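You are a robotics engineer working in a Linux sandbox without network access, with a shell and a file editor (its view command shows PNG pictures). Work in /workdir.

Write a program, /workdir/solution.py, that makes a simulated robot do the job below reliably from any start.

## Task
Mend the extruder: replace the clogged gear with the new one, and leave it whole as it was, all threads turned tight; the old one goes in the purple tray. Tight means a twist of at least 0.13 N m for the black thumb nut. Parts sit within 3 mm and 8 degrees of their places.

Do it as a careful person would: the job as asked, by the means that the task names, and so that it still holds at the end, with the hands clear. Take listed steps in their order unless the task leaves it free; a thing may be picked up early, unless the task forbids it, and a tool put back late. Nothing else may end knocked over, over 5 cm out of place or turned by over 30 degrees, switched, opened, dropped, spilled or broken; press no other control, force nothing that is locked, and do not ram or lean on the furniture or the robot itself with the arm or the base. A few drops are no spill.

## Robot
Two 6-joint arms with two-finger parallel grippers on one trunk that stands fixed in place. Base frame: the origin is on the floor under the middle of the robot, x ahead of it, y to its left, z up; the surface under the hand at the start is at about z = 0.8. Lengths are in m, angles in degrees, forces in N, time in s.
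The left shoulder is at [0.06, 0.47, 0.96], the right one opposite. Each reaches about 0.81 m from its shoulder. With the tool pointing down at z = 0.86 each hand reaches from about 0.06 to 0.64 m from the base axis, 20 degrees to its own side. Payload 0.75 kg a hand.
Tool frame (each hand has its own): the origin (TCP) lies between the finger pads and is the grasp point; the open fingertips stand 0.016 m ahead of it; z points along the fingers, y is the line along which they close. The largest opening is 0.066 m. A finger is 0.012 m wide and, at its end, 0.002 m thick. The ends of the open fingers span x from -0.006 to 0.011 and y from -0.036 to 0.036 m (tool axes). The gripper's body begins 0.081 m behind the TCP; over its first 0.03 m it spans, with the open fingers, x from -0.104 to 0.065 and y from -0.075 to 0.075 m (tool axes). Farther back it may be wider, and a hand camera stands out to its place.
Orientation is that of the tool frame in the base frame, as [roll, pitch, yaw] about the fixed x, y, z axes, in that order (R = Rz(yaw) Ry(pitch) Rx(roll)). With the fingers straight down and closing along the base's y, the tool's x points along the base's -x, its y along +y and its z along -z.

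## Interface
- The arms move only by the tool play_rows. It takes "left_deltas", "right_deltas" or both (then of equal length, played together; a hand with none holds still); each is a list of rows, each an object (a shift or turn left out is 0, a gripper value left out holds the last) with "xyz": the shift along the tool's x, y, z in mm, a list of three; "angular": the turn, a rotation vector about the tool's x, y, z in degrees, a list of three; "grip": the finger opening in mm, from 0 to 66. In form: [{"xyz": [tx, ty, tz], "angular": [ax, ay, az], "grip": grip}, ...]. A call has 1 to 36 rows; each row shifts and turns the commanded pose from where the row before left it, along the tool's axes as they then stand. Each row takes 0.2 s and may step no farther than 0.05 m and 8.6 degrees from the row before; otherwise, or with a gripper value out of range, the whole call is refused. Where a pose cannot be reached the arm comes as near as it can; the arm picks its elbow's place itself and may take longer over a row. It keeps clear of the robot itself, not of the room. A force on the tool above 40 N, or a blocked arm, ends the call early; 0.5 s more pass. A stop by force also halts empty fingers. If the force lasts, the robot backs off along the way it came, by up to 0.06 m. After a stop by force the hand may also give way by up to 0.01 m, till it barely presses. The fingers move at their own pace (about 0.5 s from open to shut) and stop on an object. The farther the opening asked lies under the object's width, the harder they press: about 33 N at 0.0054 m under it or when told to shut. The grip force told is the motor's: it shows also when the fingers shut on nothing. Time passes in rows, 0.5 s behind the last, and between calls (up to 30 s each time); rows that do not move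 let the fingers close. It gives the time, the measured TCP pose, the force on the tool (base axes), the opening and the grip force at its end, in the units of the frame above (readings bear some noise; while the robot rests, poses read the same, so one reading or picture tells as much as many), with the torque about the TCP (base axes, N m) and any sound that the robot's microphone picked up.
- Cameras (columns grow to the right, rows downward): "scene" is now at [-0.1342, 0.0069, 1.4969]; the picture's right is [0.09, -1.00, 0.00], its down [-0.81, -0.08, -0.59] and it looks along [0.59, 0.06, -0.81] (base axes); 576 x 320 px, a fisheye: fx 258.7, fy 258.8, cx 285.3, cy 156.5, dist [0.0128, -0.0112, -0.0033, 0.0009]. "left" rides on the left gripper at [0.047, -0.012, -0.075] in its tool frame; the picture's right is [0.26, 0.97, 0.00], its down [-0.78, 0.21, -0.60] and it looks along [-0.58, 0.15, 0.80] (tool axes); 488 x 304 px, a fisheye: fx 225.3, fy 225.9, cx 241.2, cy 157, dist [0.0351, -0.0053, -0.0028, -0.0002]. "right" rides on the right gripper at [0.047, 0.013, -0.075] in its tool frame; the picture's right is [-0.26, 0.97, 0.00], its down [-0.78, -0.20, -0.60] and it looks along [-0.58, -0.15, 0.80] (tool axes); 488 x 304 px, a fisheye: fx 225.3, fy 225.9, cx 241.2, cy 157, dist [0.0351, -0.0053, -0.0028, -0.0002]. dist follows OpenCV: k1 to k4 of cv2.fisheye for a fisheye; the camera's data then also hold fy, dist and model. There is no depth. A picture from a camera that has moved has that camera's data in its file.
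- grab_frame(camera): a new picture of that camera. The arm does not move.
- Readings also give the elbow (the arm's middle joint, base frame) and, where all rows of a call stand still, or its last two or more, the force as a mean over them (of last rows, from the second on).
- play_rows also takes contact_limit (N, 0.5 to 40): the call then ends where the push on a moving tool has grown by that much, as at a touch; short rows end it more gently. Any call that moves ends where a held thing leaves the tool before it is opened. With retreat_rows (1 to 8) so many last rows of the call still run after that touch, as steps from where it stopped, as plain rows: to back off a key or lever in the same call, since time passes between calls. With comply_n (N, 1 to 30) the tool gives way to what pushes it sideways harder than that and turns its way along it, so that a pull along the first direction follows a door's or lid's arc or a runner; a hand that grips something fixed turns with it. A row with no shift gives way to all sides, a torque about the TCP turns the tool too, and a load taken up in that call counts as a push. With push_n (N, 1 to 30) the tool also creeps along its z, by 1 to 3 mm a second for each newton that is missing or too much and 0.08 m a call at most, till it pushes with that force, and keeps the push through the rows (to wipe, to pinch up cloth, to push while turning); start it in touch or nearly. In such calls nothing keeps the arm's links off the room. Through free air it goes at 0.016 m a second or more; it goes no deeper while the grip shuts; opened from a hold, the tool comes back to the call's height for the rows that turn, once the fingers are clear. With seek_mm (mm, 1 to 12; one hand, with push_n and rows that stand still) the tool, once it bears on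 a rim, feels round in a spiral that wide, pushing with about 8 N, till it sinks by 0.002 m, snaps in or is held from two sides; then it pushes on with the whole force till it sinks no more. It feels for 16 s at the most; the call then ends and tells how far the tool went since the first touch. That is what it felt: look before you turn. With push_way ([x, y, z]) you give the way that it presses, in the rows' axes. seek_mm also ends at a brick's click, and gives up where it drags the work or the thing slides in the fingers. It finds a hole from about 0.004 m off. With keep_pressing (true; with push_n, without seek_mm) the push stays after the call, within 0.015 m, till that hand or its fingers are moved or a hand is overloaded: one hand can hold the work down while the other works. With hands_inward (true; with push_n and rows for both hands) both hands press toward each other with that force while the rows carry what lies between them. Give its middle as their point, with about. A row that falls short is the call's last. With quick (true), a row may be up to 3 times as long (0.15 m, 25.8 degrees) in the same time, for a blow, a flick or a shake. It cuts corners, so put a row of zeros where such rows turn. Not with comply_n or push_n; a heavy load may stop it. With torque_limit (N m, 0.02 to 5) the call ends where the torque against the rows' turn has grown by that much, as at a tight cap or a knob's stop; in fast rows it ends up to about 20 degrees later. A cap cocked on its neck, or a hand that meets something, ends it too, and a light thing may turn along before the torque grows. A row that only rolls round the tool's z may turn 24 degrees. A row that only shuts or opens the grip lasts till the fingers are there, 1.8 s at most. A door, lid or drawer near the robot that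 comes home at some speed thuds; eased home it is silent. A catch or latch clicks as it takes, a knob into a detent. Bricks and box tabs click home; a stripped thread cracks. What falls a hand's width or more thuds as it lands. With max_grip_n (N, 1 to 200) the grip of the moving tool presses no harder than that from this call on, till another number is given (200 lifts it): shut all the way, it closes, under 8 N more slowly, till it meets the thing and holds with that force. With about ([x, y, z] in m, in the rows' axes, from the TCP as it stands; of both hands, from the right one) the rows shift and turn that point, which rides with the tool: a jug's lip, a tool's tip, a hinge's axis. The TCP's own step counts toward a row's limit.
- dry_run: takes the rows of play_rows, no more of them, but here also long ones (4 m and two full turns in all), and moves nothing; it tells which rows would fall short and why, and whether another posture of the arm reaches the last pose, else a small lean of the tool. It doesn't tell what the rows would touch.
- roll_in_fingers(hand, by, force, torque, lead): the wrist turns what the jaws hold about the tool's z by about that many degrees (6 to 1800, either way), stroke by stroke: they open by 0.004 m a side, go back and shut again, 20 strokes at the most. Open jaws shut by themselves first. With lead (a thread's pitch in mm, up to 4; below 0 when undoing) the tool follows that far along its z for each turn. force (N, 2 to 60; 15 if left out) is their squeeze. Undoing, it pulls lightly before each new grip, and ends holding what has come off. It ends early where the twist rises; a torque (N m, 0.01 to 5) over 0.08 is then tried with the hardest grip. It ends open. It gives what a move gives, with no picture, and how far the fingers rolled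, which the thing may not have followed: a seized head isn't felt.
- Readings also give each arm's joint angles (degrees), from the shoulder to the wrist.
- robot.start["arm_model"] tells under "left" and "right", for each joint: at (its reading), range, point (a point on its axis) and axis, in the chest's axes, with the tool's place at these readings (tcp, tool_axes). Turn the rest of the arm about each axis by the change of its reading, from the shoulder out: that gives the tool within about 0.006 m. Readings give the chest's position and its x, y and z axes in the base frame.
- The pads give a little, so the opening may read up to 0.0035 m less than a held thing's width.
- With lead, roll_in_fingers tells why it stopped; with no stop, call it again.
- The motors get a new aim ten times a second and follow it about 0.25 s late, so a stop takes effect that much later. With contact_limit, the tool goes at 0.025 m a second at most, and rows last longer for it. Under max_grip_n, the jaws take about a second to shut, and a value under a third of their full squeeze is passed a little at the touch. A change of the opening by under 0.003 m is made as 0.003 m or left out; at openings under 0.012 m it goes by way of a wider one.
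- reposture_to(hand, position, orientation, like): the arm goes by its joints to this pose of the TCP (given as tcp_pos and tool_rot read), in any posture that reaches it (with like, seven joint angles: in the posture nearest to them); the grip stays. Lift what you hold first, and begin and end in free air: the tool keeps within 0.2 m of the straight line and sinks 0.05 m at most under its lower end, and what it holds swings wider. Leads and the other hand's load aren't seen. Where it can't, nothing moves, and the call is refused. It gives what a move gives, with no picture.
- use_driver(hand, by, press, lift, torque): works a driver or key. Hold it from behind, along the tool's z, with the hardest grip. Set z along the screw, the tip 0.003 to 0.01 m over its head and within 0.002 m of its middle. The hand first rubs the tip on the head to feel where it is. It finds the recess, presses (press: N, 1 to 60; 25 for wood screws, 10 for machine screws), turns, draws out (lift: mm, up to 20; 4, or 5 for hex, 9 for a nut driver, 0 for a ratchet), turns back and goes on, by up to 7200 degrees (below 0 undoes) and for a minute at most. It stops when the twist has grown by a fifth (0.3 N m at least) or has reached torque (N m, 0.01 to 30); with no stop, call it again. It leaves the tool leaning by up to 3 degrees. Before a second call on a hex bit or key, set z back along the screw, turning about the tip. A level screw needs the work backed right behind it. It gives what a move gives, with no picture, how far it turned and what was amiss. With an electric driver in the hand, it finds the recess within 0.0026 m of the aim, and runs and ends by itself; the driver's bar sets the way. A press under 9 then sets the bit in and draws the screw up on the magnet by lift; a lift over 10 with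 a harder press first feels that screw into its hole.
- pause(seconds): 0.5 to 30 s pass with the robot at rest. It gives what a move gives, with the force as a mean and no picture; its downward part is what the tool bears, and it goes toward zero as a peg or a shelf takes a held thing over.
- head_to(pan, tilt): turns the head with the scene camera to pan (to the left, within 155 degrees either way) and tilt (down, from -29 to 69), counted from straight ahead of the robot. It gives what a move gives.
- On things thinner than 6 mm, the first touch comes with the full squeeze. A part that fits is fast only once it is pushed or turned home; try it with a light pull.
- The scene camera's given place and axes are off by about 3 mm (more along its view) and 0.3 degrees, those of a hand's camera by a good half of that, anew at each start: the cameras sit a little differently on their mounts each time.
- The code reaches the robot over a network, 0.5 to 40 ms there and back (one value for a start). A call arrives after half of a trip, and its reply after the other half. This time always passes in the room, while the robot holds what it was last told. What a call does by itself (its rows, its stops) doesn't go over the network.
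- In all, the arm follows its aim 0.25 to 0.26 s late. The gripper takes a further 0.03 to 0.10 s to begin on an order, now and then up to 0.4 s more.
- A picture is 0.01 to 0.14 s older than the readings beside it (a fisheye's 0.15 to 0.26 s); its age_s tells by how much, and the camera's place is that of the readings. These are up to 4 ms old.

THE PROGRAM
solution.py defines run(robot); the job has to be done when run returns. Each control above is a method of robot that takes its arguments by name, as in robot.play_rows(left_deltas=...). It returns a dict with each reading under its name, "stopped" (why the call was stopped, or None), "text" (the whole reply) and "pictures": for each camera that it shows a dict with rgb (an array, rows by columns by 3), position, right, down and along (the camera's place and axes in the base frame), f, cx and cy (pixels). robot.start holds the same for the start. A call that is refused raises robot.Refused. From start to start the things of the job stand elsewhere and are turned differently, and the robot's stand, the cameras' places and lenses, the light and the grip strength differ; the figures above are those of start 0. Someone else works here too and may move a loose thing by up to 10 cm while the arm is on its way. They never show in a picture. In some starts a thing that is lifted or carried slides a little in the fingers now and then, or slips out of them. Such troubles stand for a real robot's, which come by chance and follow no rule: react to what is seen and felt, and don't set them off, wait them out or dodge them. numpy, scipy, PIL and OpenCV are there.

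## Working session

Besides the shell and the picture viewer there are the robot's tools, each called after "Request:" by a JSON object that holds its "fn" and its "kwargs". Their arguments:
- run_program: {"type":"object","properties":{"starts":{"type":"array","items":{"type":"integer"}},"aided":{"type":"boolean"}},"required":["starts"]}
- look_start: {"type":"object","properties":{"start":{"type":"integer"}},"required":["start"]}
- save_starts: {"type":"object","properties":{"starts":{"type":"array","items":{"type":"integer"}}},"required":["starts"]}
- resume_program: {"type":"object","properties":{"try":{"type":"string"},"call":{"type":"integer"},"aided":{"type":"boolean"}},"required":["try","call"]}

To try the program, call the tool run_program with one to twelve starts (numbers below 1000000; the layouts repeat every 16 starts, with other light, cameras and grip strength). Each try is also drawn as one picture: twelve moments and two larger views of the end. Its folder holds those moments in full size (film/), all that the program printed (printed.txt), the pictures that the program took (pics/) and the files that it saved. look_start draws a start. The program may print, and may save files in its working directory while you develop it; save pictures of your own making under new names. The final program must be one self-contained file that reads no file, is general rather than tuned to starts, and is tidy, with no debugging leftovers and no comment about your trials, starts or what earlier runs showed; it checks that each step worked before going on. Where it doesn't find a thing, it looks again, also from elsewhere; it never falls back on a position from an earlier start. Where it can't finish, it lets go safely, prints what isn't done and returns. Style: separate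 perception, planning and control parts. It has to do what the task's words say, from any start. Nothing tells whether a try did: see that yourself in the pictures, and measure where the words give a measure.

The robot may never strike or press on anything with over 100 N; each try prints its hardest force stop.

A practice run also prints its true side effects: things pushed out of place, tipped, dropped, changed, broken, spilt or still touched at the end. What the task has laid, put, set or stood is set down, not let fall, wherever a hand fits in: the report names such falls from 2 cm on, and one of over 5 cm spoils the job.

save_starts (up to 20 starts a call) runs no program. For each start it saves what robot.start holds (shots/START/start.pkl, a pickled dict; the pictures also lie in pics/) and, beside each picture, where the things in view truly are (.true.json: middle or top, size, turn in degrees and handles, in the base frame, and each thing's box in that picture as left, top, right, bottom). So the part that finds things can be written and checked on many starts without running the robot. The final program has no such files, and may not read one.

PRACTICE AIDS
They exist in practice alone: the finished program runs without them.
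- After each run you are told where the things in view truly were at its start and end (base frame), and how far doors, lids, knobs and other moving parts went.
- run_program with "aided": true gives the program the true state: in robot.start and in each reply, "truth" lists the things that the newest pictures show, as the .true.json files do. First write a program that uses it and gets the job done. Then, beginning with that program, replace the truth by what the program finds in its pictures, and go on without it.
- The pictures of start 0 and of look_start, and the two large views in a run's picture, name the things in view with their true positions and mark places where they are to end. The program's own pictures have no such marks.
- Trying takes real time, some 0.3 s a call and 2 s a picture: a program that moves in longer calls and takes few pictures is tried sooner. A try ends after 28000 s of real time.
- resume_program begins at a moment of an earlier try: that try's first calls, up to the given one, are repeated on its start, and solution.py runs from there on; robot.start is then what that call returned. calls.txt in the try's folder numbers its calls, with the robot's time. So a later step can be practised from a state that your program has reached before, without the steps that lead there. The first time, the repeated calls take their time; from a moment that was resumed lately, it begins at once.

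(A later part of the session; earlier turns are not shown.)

View /workdir/dev/m_scene.png

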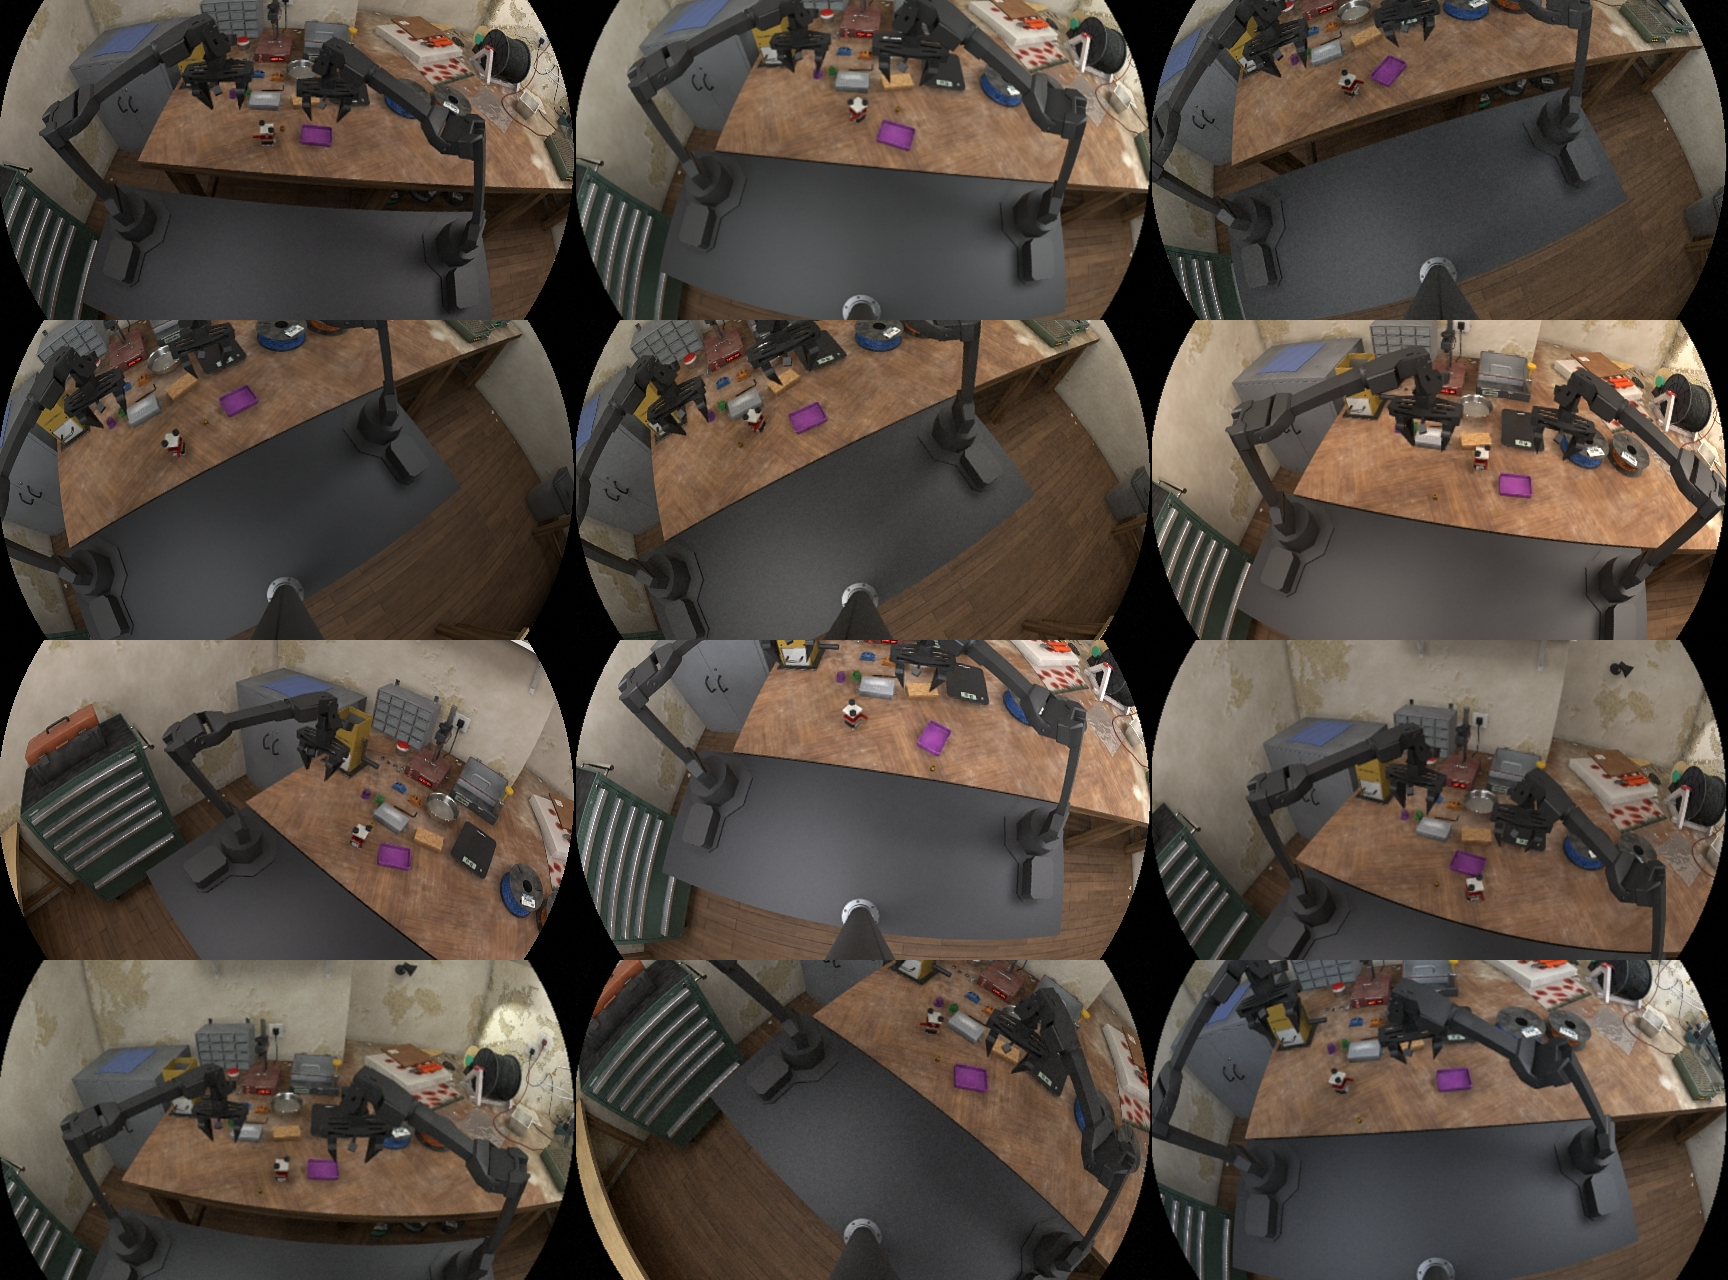

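View /workdir/dev/m_right.png

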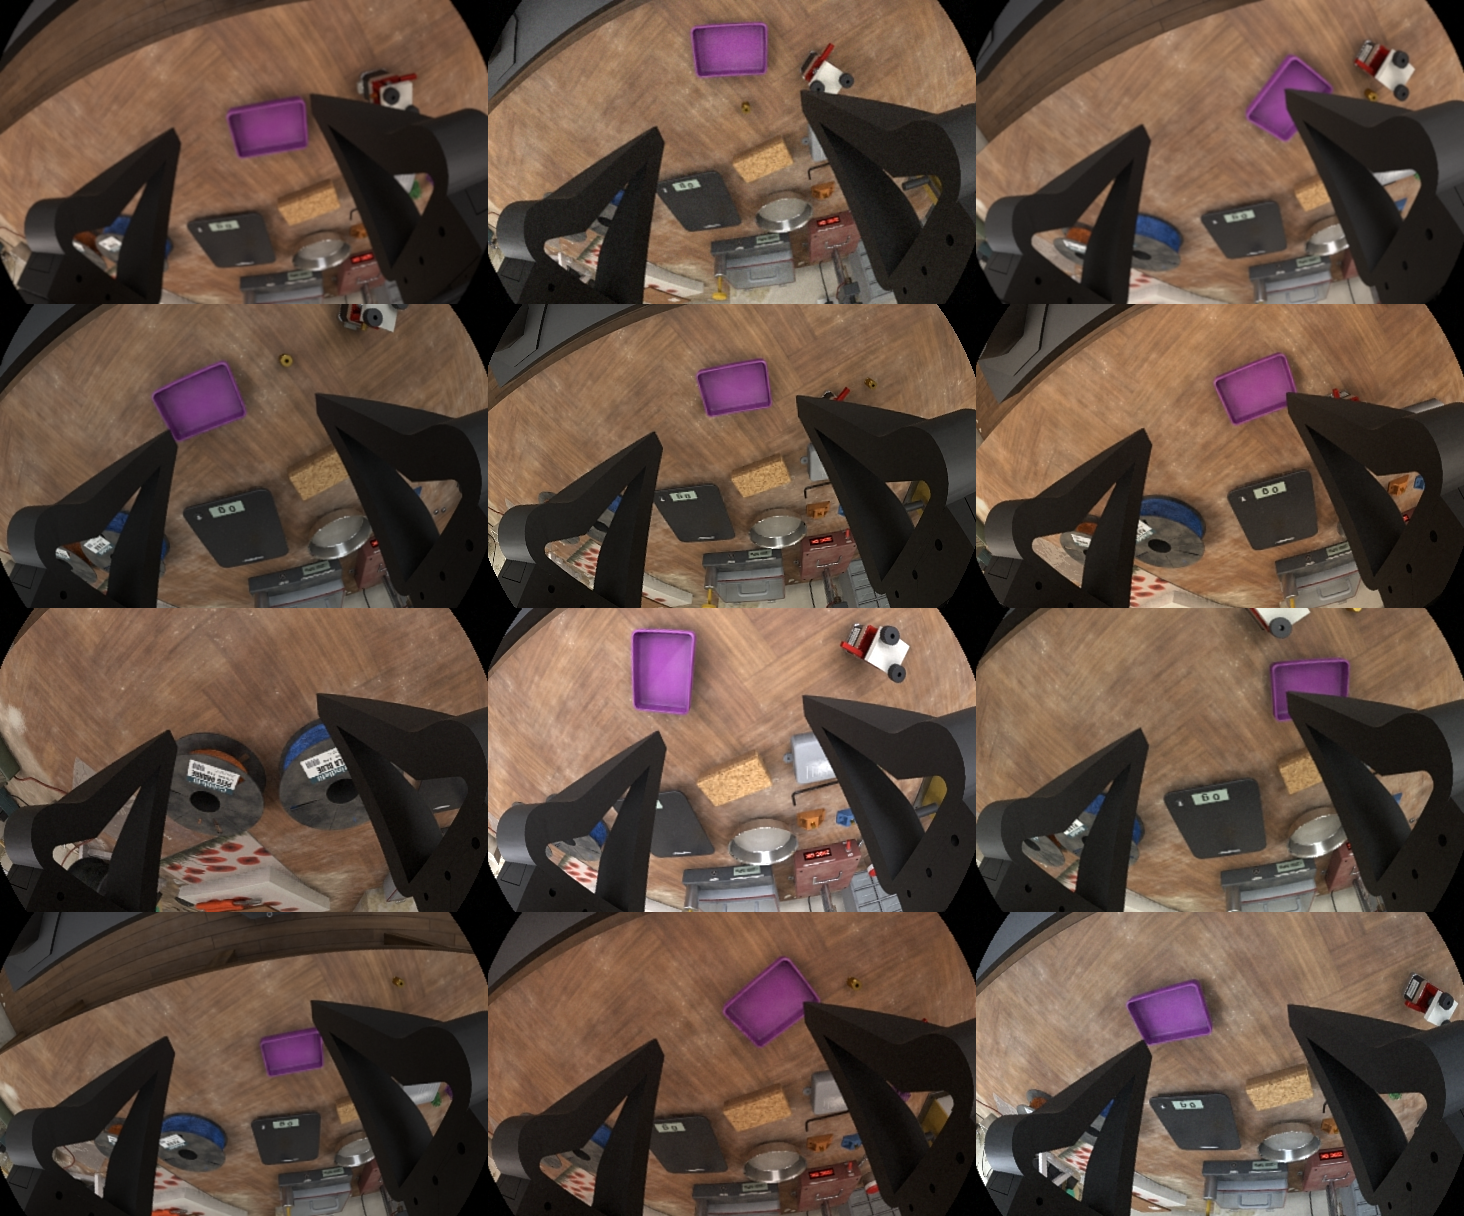

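```bash
cd /workdir; cat > solution.py <<'E'
import numpy as np, pickle
from scipy.spatial.transform import Rotation as Rot

def pose(r, h):
    return np.array(r[h+'_tcp_pos']), Rot.from_euler('xyz', r[h+'_tool_rot'], degrees=True).as_matrix()

def down(yaw):
    return Rot.from_euler('z', yaw, degrees=True).as_matrix() @ np.diag([-1.,1,-1])

def rows_to(p0,R0,p1,R1,step=0.02,ang=6,grip=None):
    rv=Rot.from_matrix(R0.T@R1).as_rotvec()
    n=int(max(1,np.ceil(np.linalg.norm(p1-p0)/step),np.ceil(np.degrees(np.linalg.norm(rv))/ang)))
    rows=[];R=R0
    for i in range(n):
        row={'xyz':(R.T@(p1-p0)/n*1000).tolist(),'angular':np.degrees(rv/n).tolist()}
        if grip is not None: row['grip']=grip
        rows.append(row);R=R@Rot.from_rotvec(rv/n).as_matrix()
    return rows

def run(robot):
    r=robot.start
    T={t['name']:t for t in r['truth']}
    print(r['truth'])
    c=np.array(T['extruder cover']['centre']); c[2]=0.873
    cp,cR=pose(r,'left')
    log=[]
    def go(p,R,grip=None):
        nonlocal cp,cR,r
        rows=rows_to(cp,cR,p,R,grip=grip)
        for i in range(0,len(rows),36):
            r=robot.play_rows(left_deltas=rows[i:i+36])
        cp,cR=p,R
        mp,mR=pose(r,'left')
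        print('cmd',p.round(4),'err',((mp-p)*1000).round(1),np.degrees(Rot.from_matrix(mR@R.T).as_rotvec()).round(2),r['stopped'],r['left_contact_force'],r['left_joint angles'],list(r.get('pictures',{})))
    def snap():
        g=robot.grab_frame(camera='left')
        log.append(g)
        return g
    r=robot.play_rows(right_deltas=[{'xyz':[0,-30,-10]}]*6)
    print(r['text'])
    go(np.array([c[0],c[1],1.0]),down(0))
    print(r['text'])
    g=snap(); print(g['text'], g.keys())
    for yaw in [0,-45,-90,-135,-180,-90,0,45,90]:
        go(c+[0,0,0.045],down(yaw)); snap()
    go(np.array([c[0],c[1],1.0]),down(0))
    for yaw in [-150,-100,-50,0,50]:
        R=down(yaw)@Rot.from_euler('y',-25,degrees=True).as_matrix()
        d=R@np.array([-0.58,0.15,0.8]); o=R@np.array([0.047,-0.012,-0.075])
        go(c-[0,0,0.02]-0.17*d-o,R); snap()
    g=snap_tr=log[-1]
    pickle.dump(log,open('log.pkl','wb'))
E
```

```text
(no output)
```

Request:
{"fn": "run_program", "kwargs": {"starts": [0], "aided": true}}

```text
start 0: the program ran to its end; ended at 44 s after 32 calls; force stops 0; side effects: none; picture: runs/003_start0/film.png
truly, at the start (base frame, m): extruder motor middle [0.426, 0.13, 0.839], turned -174.0 degrees; new gear middle [0.485, 0.076, 0.81], turned 22.0 degrees; extruder cover middle [0.427, 0.122, 0.869], turned -174.0 degrees; black thumb nut middle [0.441, 0.139, 0.88], turned -174.0 degrees; black thumb nut middle [0.413, 0.105, 0.88], turned -174.0 degrees; worn tray top [0.463, -0.047, 0.804], turned -92.0 degrees; purple tray middle [0.463, -0.047, 0.811], turned -92.0 degrees; sanding block middle [0.64, 0.0, 0.815], turned -75.0 degrees; grey printed cover middle [0.625, 0.16, 0.815], turned -90.0 degrees
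truly, at the end (base frame, m): extruder motor middle [0.426, 0.13, 0.839], turned -174.0 degrees; new gear middle [0.485, 0.076, 0.81], turned 22.0 degrees; extruder cover middle [0.427, 0.122, 0.869], turned -174.0 degrees; black thumb nut middle [0.441, 0.139, 0.88], turned -174.0 degrees; black thumb nut middle [0.413, 0.105, 0.88], turned -174.0 degrees; clogged gear middle [0.427, 0.122, 0.854], turned -174.0 degrees; worn tray top [0.463, -0.047, 0.804], turned -92.0 degrees; purple tray middle [0.463, -0.047, 0.811], turned -92.0 degrees; sanding block middle [0.64, 0.0, 0.815], turned -75.0 degrees; grey printed cover middle [0.625, 0.16, 0.815], turned -90.0 degrees; hex key middle [0.72, 0.14, 0.802], turned -85.0 degrees; green misprint middle [0.68, 0.245, 0.817], turned -90.0 degrees; purple misprint middle [0.66, 0.3, 0.818], turned -90.0 degrees; kitchen scale tare button middle [0.664, -0.235, 0.819], slid to -0.0 (shut 0.0, open 0.002); orange printed mount middle [0.79, 0.13, 0.81], turned -90.0 degrees; kitchen scale middle [0.75, -0.18, 0.809], turned -90.0 degrees
truly, parts that move: kitchen scale tare button slides from 0 (shut) to 2 (open) mm: -0 at the start, -0 to -0 on the way, -0 at the end; brass insert of the blue mount slides from 0 (shut) to 10 (open) mm: 0 at the start, 0 to 0 on the way, 0 at the end; brass insert of the orange mount slides from 0 (shut) to 10 (open) mm: 0 at the start, 0 to 0 on the way, 0 at the end
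.0864]
right_tool_rot: [-179.0, -1.0, -179.6]
right_contact_force: [2.5, 2.0, 1.5]
right_ft_torque: [0.04, -0.02, -0.04]
right_width: 0.066
right_finger_force: 0.1
right_joint angles: [39.8, 4.7, 0.0, 79.2, -0.1, 97.6, 39.3]
right_elbow: [0.1249, -0.416, 1.2539]
left joints allow a turn about the tool's z of: [210.0, -130.0]
chest position: [0.0, -0.0001, 0.96]
chest axes: [[1.0, 0.0, 0.0], [0.0, 1.0, 0.0], [0.0, 0.0, 1.0]]
head pan, tilt: [5.4, 54.0]
taken dict_keys(['stopped', 'text', 'taken', 'truth', 'pictures'])
cmd [0.427 0.122 0.918] err [ 0.  -2.9  4.7] [-0.4 -0.4 -0.1] None [-0.1, -0.7, 2.5] [43.7, 32.5, 0.0, 68.7, 0.1, 78.2, 43.5] []
cmd [0.427 0.122 0.918] err [-1.3 -0.6  0.2] [0.28 0.42 0.2 ] None [-4.2, 3.2, -0.9] [43.6, 33.0, 0.0, 68.8, 0.1, 78.7, -1.3] []
cmd [0.427 0.122 0.918] err [ 0.2 -1.3  0.1] [0.1 0.  0.3] None [0.0, 0.9, 0.2] [43.6, 33.0, 0.0, 68.8, -0.1, 78.3, -46.1] []
cmd [0.427 0.122 0.918] err [ 0.  -1.  -0.2] [0.14 0.14 0.2 ] None [0.2, -0.8, 1.4] [43.6, 33.0, 0.0, 68.9, -0.1, 78.3, -91.2] []
cmd [0.427 0.122 0.918] err [ 0.  -1.3 -0.3] [0.1 0.1 0.2] None [-1.3, 0.5, -0.1] [43.6, 33.0, 0.0, 68.9, 0.0, 78.2, -136.2] []
cmd [0.427 0.122 0.918] err [-0.3 -0.6 -0.6] [ 0.2  0.2 -0.7] None [-1.5, 1.6, -0.7] [43.6, 33.0, 0.0, 68.9, -0.1, 78.5, -47.1] []
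cmd [0.427 0.122 0.918] err [-0.1 -1.1 -1. ] [ 0.   0.2 -0.2] None [0.0, 0.6, 0.2] [43.6, 33.0, 0.0, 68.9, 0.1, 78.2, 43.3] []
cmd [0.427 0.122 0.918] err [-0.2 -0.6 -1. ] [ 0.21  0.21 -0.6 ] None [-0.8, 1.4, -0.2] [43.6, 33.0, 0.0, 68.9, 0.0, 78.3, 87.8] []
cmd [0.427 0.122 0.918] err [ 0.1 -1.1 -1. ] [ 0.   0.1 -0.4] None [-1.0, 0.1, -0.2] [43.5, 33.0, 0.0, 68.9, 0.1, 78.1, 133.1] []
cmd [0.427 0.122 1.   ] err [  0.    0.  -11.6] [1.09 1.21 0.59] None [0.4, 0.3, -1.9] [43.5, 32.5, 0.0, 56.1, 0.0, 93.0, 44.0] []
cmd [0.4831 0.17   0.8865] err [-2.6 -2.6  0.7] [-0.02  0.57  0.17] None [-5.5, 3.0, 0.3] [27.7, 48.2, 0.0, 50.9, 21.3, 94.9, -122.9] []
cmd [0.4263 0.1958 0.8865] err [ 2.1  0.5 -4.1] [-0.01  0.55 -0.05] None [4.8, -2.0, -0.8] [26.4, 22.6, 0.0, 97.6, 29.4, 56.5, -89.3] []
cmd [0.37   0.1689 0.8865] err [ 2.6  0.4 -2.2] [-0.    0.47  0.03] None [3.3, -3.5, -1.6] [42.3, 10.0, 0.0, 116.7, 7.2, 29.1, -13.2] []
cmd [0.3545 0.1085 0.8865] err [0.5 3.4 0.7] [ 0.09  0.1  -0.16] None [-1.7, 3.0, -0.8] [59.5, 19.9, 0.0, 100.9, -28.4, 49.7, 76.1] []
cmd [0.3907 0.0577 0.8865] err [-1.8 -0.9  0.5] [ 0.46  0.08 -0.53] None [-3.6, 6.2, -0.2] [60.2, 46.1, 0.0, 55.0, -23.6, 88.4, 112.2] []
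```

```bash
cd /workdir; ls -R runs/003_start0; head -c 5000 runs/003_start0/printed.txt | tail -c 3000; cat runs/003_start0/calls.txt | head -20; python3 -c "
import cv2,numpy as np,pickle
L=pickle.load(open('runs/003_start0/log.pkl','rb'))
ims=[g['pictures']['left']['rgb'][:,:,::-1] for g in L]
print(len(ims)); print(L[1]['text'],L[1]['taken'],L[1]['truth'])
m=np.vstack([np.hstack(ims[r*3:r*3+3]) for r in range(5)])
cv2.imwrite('dev/a.png',m)
"
```

```text
runs/003_start0:
calls.txt
film
film.png
log.pkl
pics
printed.txt
solution.py

runs/003_start0/film:
00_0s.png
01_6s.png
02_6s.png
03_12s.png
04_18s.png
05_24s.png
06_24s.png
07_29s.png
08_35s.png
09_42s.png
10_42s.png
11_44s.png

runs/003_start0/pics:
000_left.json
000_left.png
000_right.json
000_right.png
000_scene.json
000_scene.png
003_left.json
003_left.png
006_left.json
006_left.png
008_left.json
008_left.png
010_left.json
010_left.png
013_left.json
013_left.png
015_left.json
015_left.png
018_left.json
018_left.png
020_left.json
020_left.png
023_left.json
023_left.png
025_left.json
025_left.png
030_left.json
030_left.png
032_left.json
032_left.png
034_left.json
034_left.png
037_left.json
037_left.png
039_left.json
039_left.png
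, 0.0, 1.0]]
head pan, tilt: [5.4, 54.0]
cmd [0.427 0.122 1.   ] err [-2.2 -1.6  0.2] [ 0.5  0.4 -0. ] None [-2.7, 1.7, 0.2] [43.8, 31.6, 0.0, 55.4, 0.0, 93.6, 43.7] []
clock: 4.5
left_tcp_pos: [0.4248, 0.1204, 1.0002]
left_tool_rot: [179.5, -0.4, 180.0]
left_contact_force: [-2.7, 1.7, 0.2]
left_ft_torque: [-0.06, 0.04, 0.04]
left_width: 0.066
left_finger_force: 0.1
left_joint angles: [43.8, 31.6, 0.0, 55.4, 0.0, 93.6, 43.7]
left_elbow: [0.2101, 0.3262, 1.1839]
right_tcp_pos: [0.3504, -0.2286, 1.0864]
right_tool_rot: [-179.0, -1.0, -179.6]
right_contact_force: [2.5, 2.0, 1.5]
right_ft_torque: [0.04, -0.02, -0.04]
right_width: 0.066
right_finger_force: 0.1
right_joint angles: [39.8, 4.7, 0.0, 79.2, -0.1, 97.6, 39.3]
right_elbow: [0.1249, -0.416, 1.2539]
left joints allow a turn about the tool's z of: [210.0, -130.0]
chest position: [0.0, -0.0001, 0.96]
chest axes: [[1.0, 0.0, 0.0], [0.0, 1.0, 0.0], [0.0, 0.0, 1.0]]
head pan, tilt: [5.4, 54.0]
taken dict_keys(['stopped', 'text', 'taken', 'truth', 'pictures'])
cmd [0.427 0.122 0.918] err [ 0.  -2.9  4.7] [-0.4 -0.4 -0.1] None [-0.1, -0.7, 2.5] [43.7, 32.5, 0.0, 68.7, 0.1, 78.2, 43.5] []
cmd [0.427 0.122 0.918] err [-1.3 -0.6  0.2] [0.28 0.42 0.2 ] None [-4.2, 3.2, -0.9] [43.6, 33.0, 0.0, 68.8, 0.1, 78.7, -1.3] []
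cmd [0.427 0.122 0.918] err [ 0.2 -1.3  0.1] [0.1 0.  0.3] None [0.0, 0.9, 0.2] [43.6, 33.0, 0.0, 68.8, -0.1, 78.3, -46.1] []
cmd [0.427 0.122 0.918] err [ 0.  -1.  -0.2] [0.14 0.14 0.2 ] None [0.2, -0.8, 1.4] [43.6, 33.0, 0.0, 68.9, -0.1, 78.3, -91.2] []
cmd [0.427 0.122 0.918] err [ 0.  -1.3 -0.3] [0.1 0.1 0.2] None [-1.3, 0.5, -0.1] [43.6, 33.0, 0.0, 68.9, 0.0, 78.2, -136.2] []
cmd [0.427 0.122 0.918] err [-0.3 -0.6 -0.6] [ 0.2  0.2 -0.7] None [-1.5, 1.6, -0.7] [43.6, 33.0, 0.0, 68.9, -0.1, 78.5, -47.1] []
cmd [0.427 0.122 0.918] err [-0.1 -1.1 -1. ] [ 0.   0.2 -0.2] None [0.0, 0.6, 0.2] [43.6, 33.0, 0.0, 68.9, 0.1, 78.2, 43.3] []
cmd [0.427 0.122 0.918] err [-0.2 -0.6 -1. ] [ 0.21  0.21 -0.6 ] None [-0.8, 1.4, -0.2] [43.6, 33.0, 0.0, 68.9, 0.0, 78.3, 87.8] []
cmd [0.427 0.122 0.918] err [ 0.1 -1.1 -1. ] [ 0.   0.1 -0.4] None [-1.0, 0.1, -0.2] [43.5, 33.0, 0.0, 68.9, 0.1, 78.1, 133.1] []
cmd [0.427 0.122 1.   ] err [  0.    0.  -11.6] [1.09 1.21 0.59] None [0.4, 0.3, -1.9] [43.5, 32.5, 0.0, 56.1, 0.0, 93.0, 44.0] []
cmd [0.4831 0.17   0.8865] err [-2.6 -2.6  0.7] [-0.02  0.57  0.17] None [-5.5, 3.0, 0.3] [27.7, 48.2, 0.0, 50.9, 21.3, 94.9, -122.9] []
cmd [0.4263 0.1958 0.8865] err [ 2.1  0.5 -4.1] [-0.01  0.55 -0.05] None [4.8, -2.0, -0.8] [26.4, 22.6, 0.0, 97.6, 29.4, 56.5, -89.3] []
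cmd [0.37   0.1689 0.8865] err [ 2.6  0.4 -2.2] [-0.    0.47  0.03] None [3.3, -3.5, -1.6] [42.3, 10.0, 0.0, 116.7, 7.2, 29.1, -13.2] []
cmd [0.3545 0.1085 0.8865] err [0.5 3.4 0.7] [ 0.09  0.1  -0.16] None [-1.7, 3.0, -0.8] [59.5, 19.9, 0.0, 100.9, -28.4, 49.7, 76.1] []
cmd [0.3907 0.0577 0.8865] err [-1.8 -0.9  0.5] [ 0.46  0.08 -0.53] None [-3.6, 6.2, -0.2] [60.2, 46.1, 0.0, 55.0, -23.6, 88.4, 112.2] []
1 1.7 s play_rows
2 4.5 s play_rows
3 4.5 s grab_frame
4 6.0 s play_rows
5 6.0 s grab_frame
6 8.1 s play_rows
7 8.1 s grab_frame
8 10.2 s play_rows
9 10.2 s grab_frame
10 12.4 s play_rows
11 12.4 s grab_frame
12 14.5 s play_rows
13 14.5 s grab_frame
14 18.0 s play_rows
15 18.0 s grab_frame
16 21.6 s play_rows
17 21.6 s grab_frame
18 23.7 s play_rows
19 23.7 s grab_frame
20 25.8 s play_rows
15
taken  [{'name': 'extruder motor', 'centre': [0.426, 0.13, 0.839], 'size': [0.042, 0.074, 0.078], 'yaw': -174.0, 'tilt': 0, 'foot_top_z': [0.8, 0.878]}, {'name': 'new gear', 'centre': [0.485, 0.076, 0.81], 'size': [0.015, 0.015, 0.02], 'yaw': 22.0, 'tilt': 0, 'foot_top_z': [0.8, 0.82]}, {'name': 'extruder cover', 'centre': [0.427, 0.122, 0.869], 'size': [0.042, 0.042, 0.008], 'yaw': -174.0, 'tilt': 0, 'foot_top_z': [0.865, 0.873]}, {'name': 'black thumb nut', 'centre': [0.441, 0.139, 0.88], 'size': [0.02, 0.02, 0.013], 'yaw': -174.0, 'tilt': 0, 'foot_top_z': [0.873, 0.886]}, {'name': 'black thumb nut', 'centre': [0.413, 0.105, 0.88], 'size': [0.02, 0.02, 0.013], 'yaw': -174.0, 'tilt': 0, 'foot_top_z': [0.873, 0.886]}, {'name': 'worn tray', 'top': [0.463, -0.047, 0.804], 'size': [0.104, 0.074], 'yaw': -92.0}, {'name': 'purple tray', 'centre': [0.463, -0.047, 0.811], 'size': [0.11, 0.08, 0.022], 'yaw': -92.0, 'tilt': 0, 'foot_top_z': [0.8, 0.822]}, {'name': 'grey printed cover', 'centre':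 [0.625, 0.16, 0.815], 'size': [0.15, 0.08, 0.03], 'yaw': -90.0, 'tilt': 0, 'foot_top_z': [0.8, 0.83]}, {'name': 'sanding block', 'centre': [0.64, 0.0, 0.815], 'size': [0.11, 0.062, 0.03], 'yaw': -75.0, 'tilt': 0, 'foot_top_z': [0.8, 0.83]}, {'name': 'green misprint', 'centre': [0.68, 0.245, 0.817], 'size': [0.036, 0.036, 0.035], 'yaw': -90.0, 'tilt': 0, 'foot_top_z': [0.8, 0.835]}, {'name': 'hex key', 'centre': [0.72, 0.14, 0.802], 'size': [0.095, 0.036, 0.005], 'yaw': -85.0, 'tilt': 0, 'foot_top_z': [0.8, 0.805], 'handles': [[0.704, 0.148, 0.802]]}, {'name': 'purple misprint', 'centre': [0.66, 0.3, 0.818], 'size': [0.036, 0.036, 0.035], 'yaw': -90.0, 'tilt': 0, 'foot_top_z': [0.8, 0.835]}, {'name': 'orange printed mount', 'centre': [0.79, 0.13, 0.81], 'size': [0.06, 0.038, 0.02], 'yaw': -90.0, 'tilt': 0, 'foot_top_z': [0.8, 0.82]}, {'name': 'blue printed mount', 'centre': [0.81, 0.22, 0.81], 'size': [0.06, 0.038, 0.02], 'yaw': -90.0, 'tilt': 0, 'foot_top_z': [0.8, 0.82]}, {'name': 'steel parts dish', 'centre': [0.82, 0.02, 0.821], 'size': [0.15, 0.146, 0.042], 'yaw': -90.0, 'tilt': 0, 'foot_top_z': [0.8, 0.842]}]
```

View /workdir/dev/a.png

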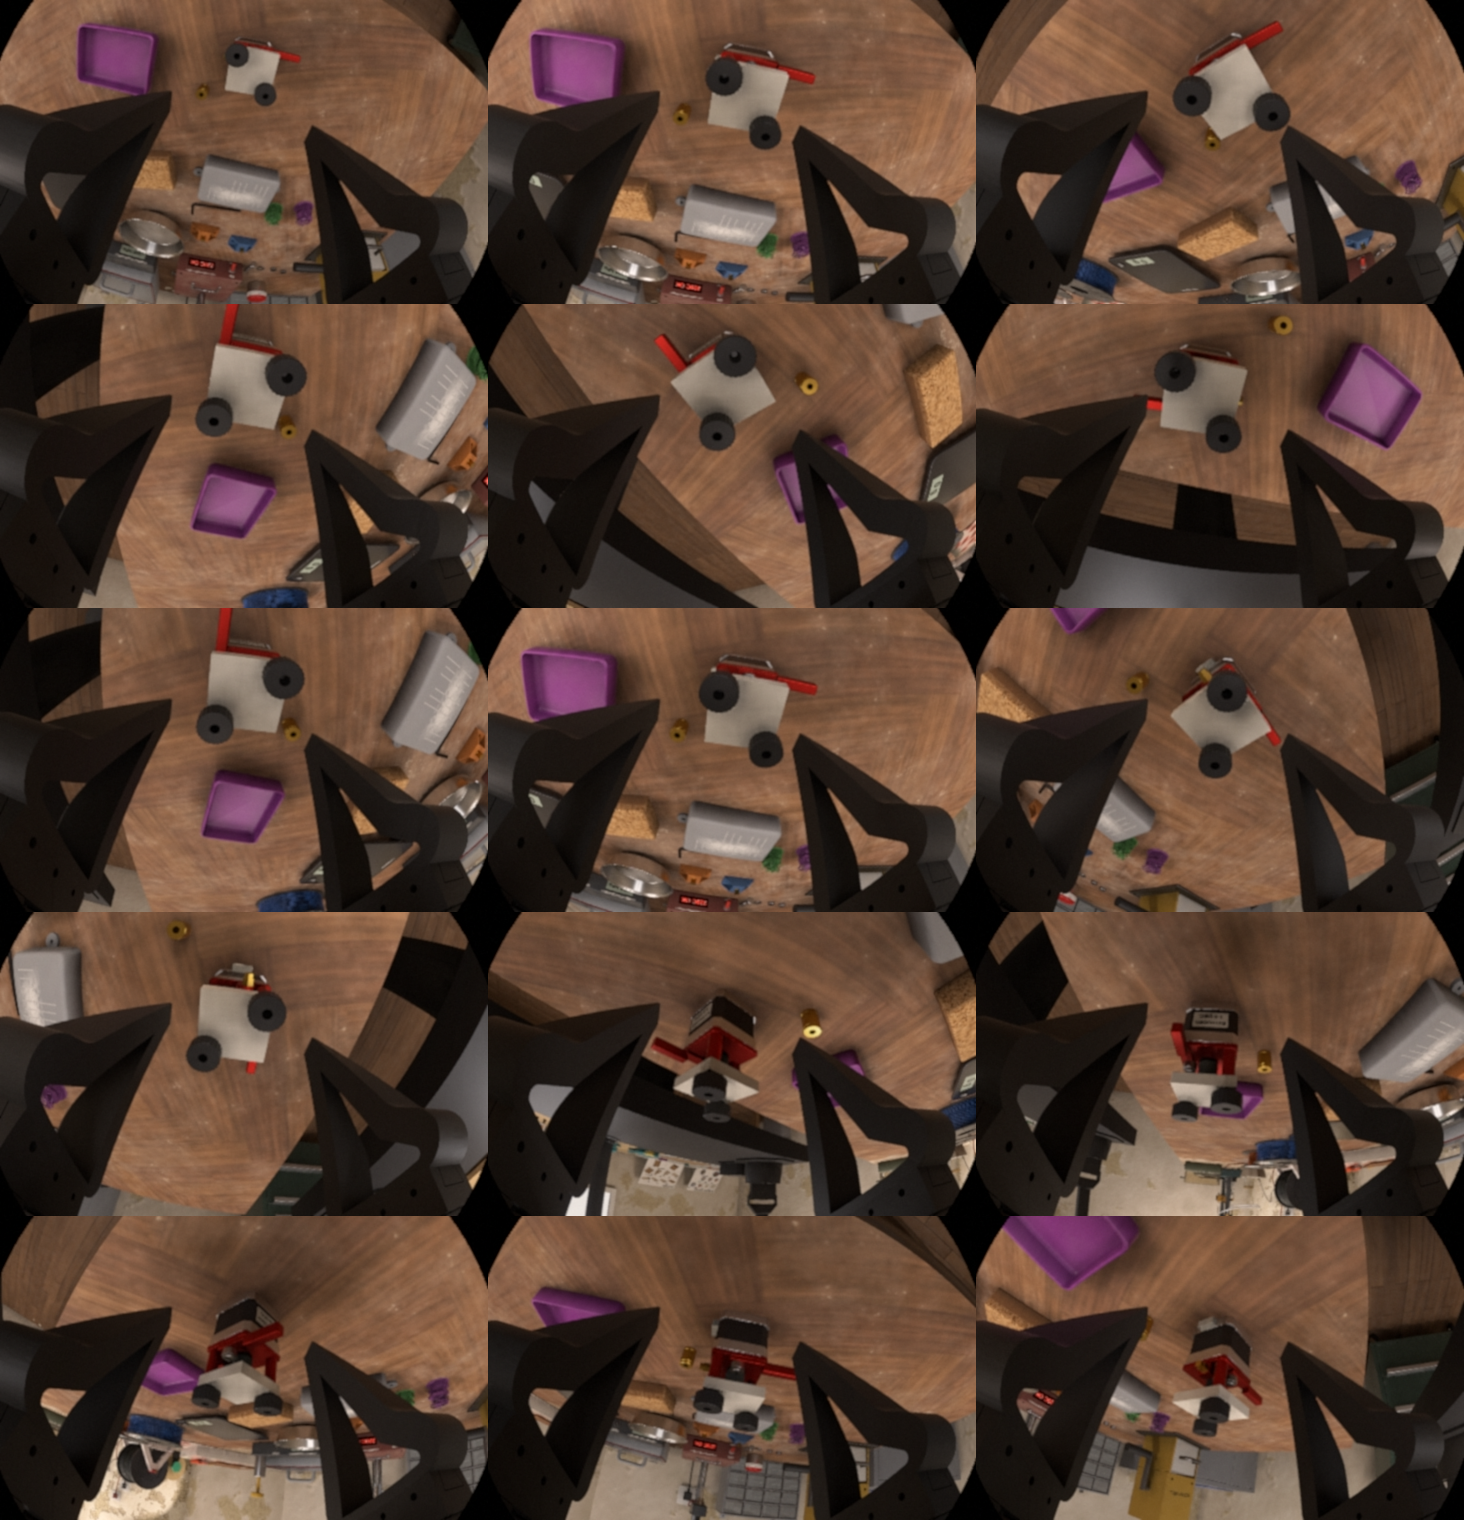

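View /workdir/runs/003_start0/film.png

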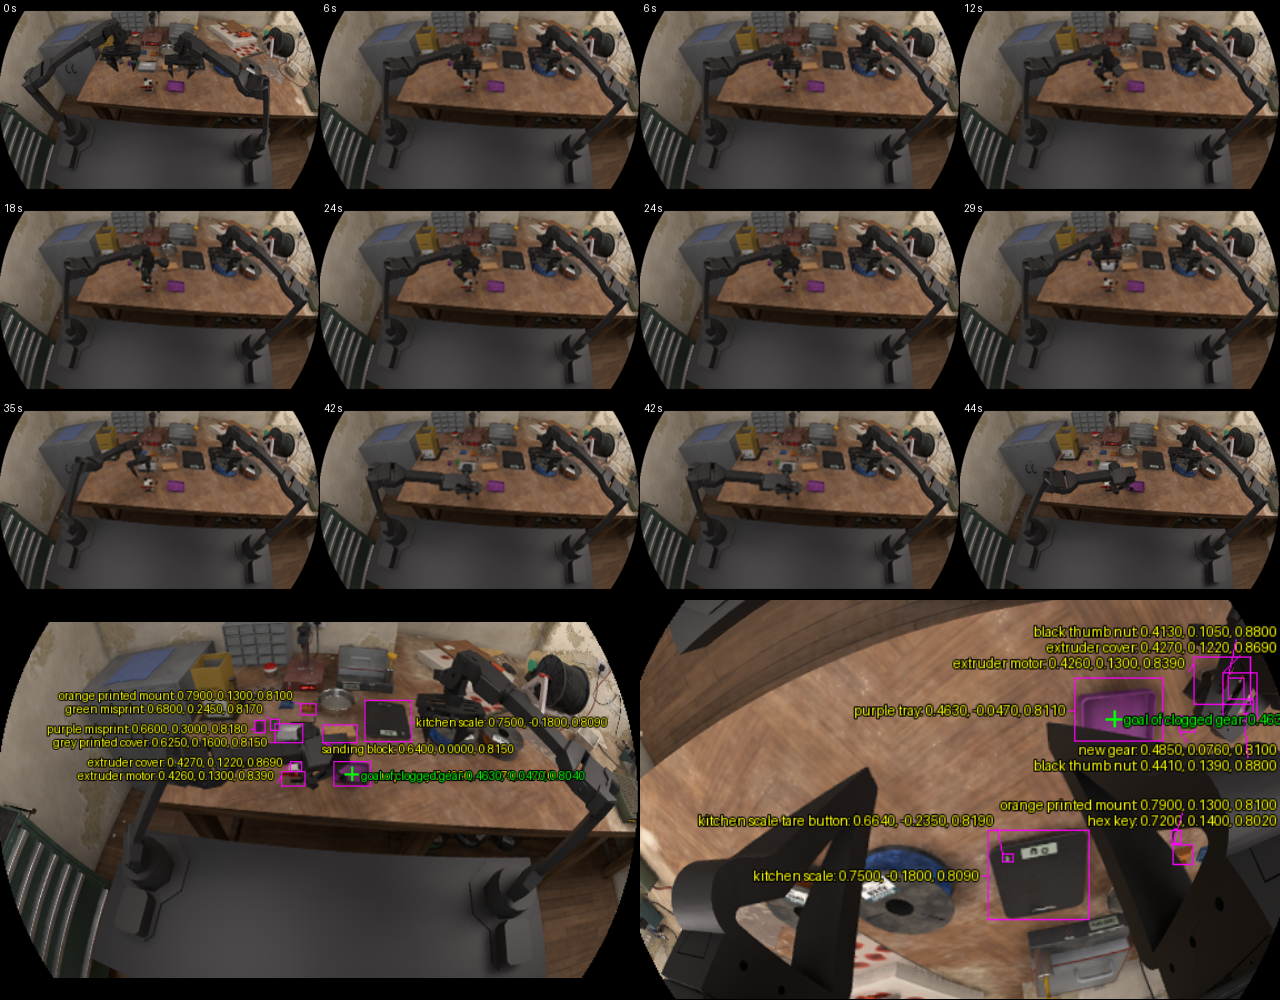

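```bash
cd /workdir; python3 -c "
import cv2,numpy as np,pickle
L=pickle.load(open('runs/003_start0/log.pkl','rb'))
ims=[g['pictures']['left']['rgb'][:,:,::-1] for g in L]
g=lambda im:(255*(im/255.)**0.65).astype(np.uint8)
cs=[cv2.resize(g(ims[i][70:230,165:335])[::-1,::-1],None,fx=3.2,fy=3.2,interpolation=cv2.INTER_CUBIC) for i in [10,11,12,13,14]]+[cv2.resize(g(ims[8][30:190,145:315])[::-1,::-1],None,fx=3.2,fy=3.2,interpolation=cv2.INTER_CUBIC)]
m=np.vstack([np.hstack(cs[r*3:r*3+3]) for r in range(2)])
cv2.imwrite('dev/a.png',m)
"
```

```text
(no output)
```

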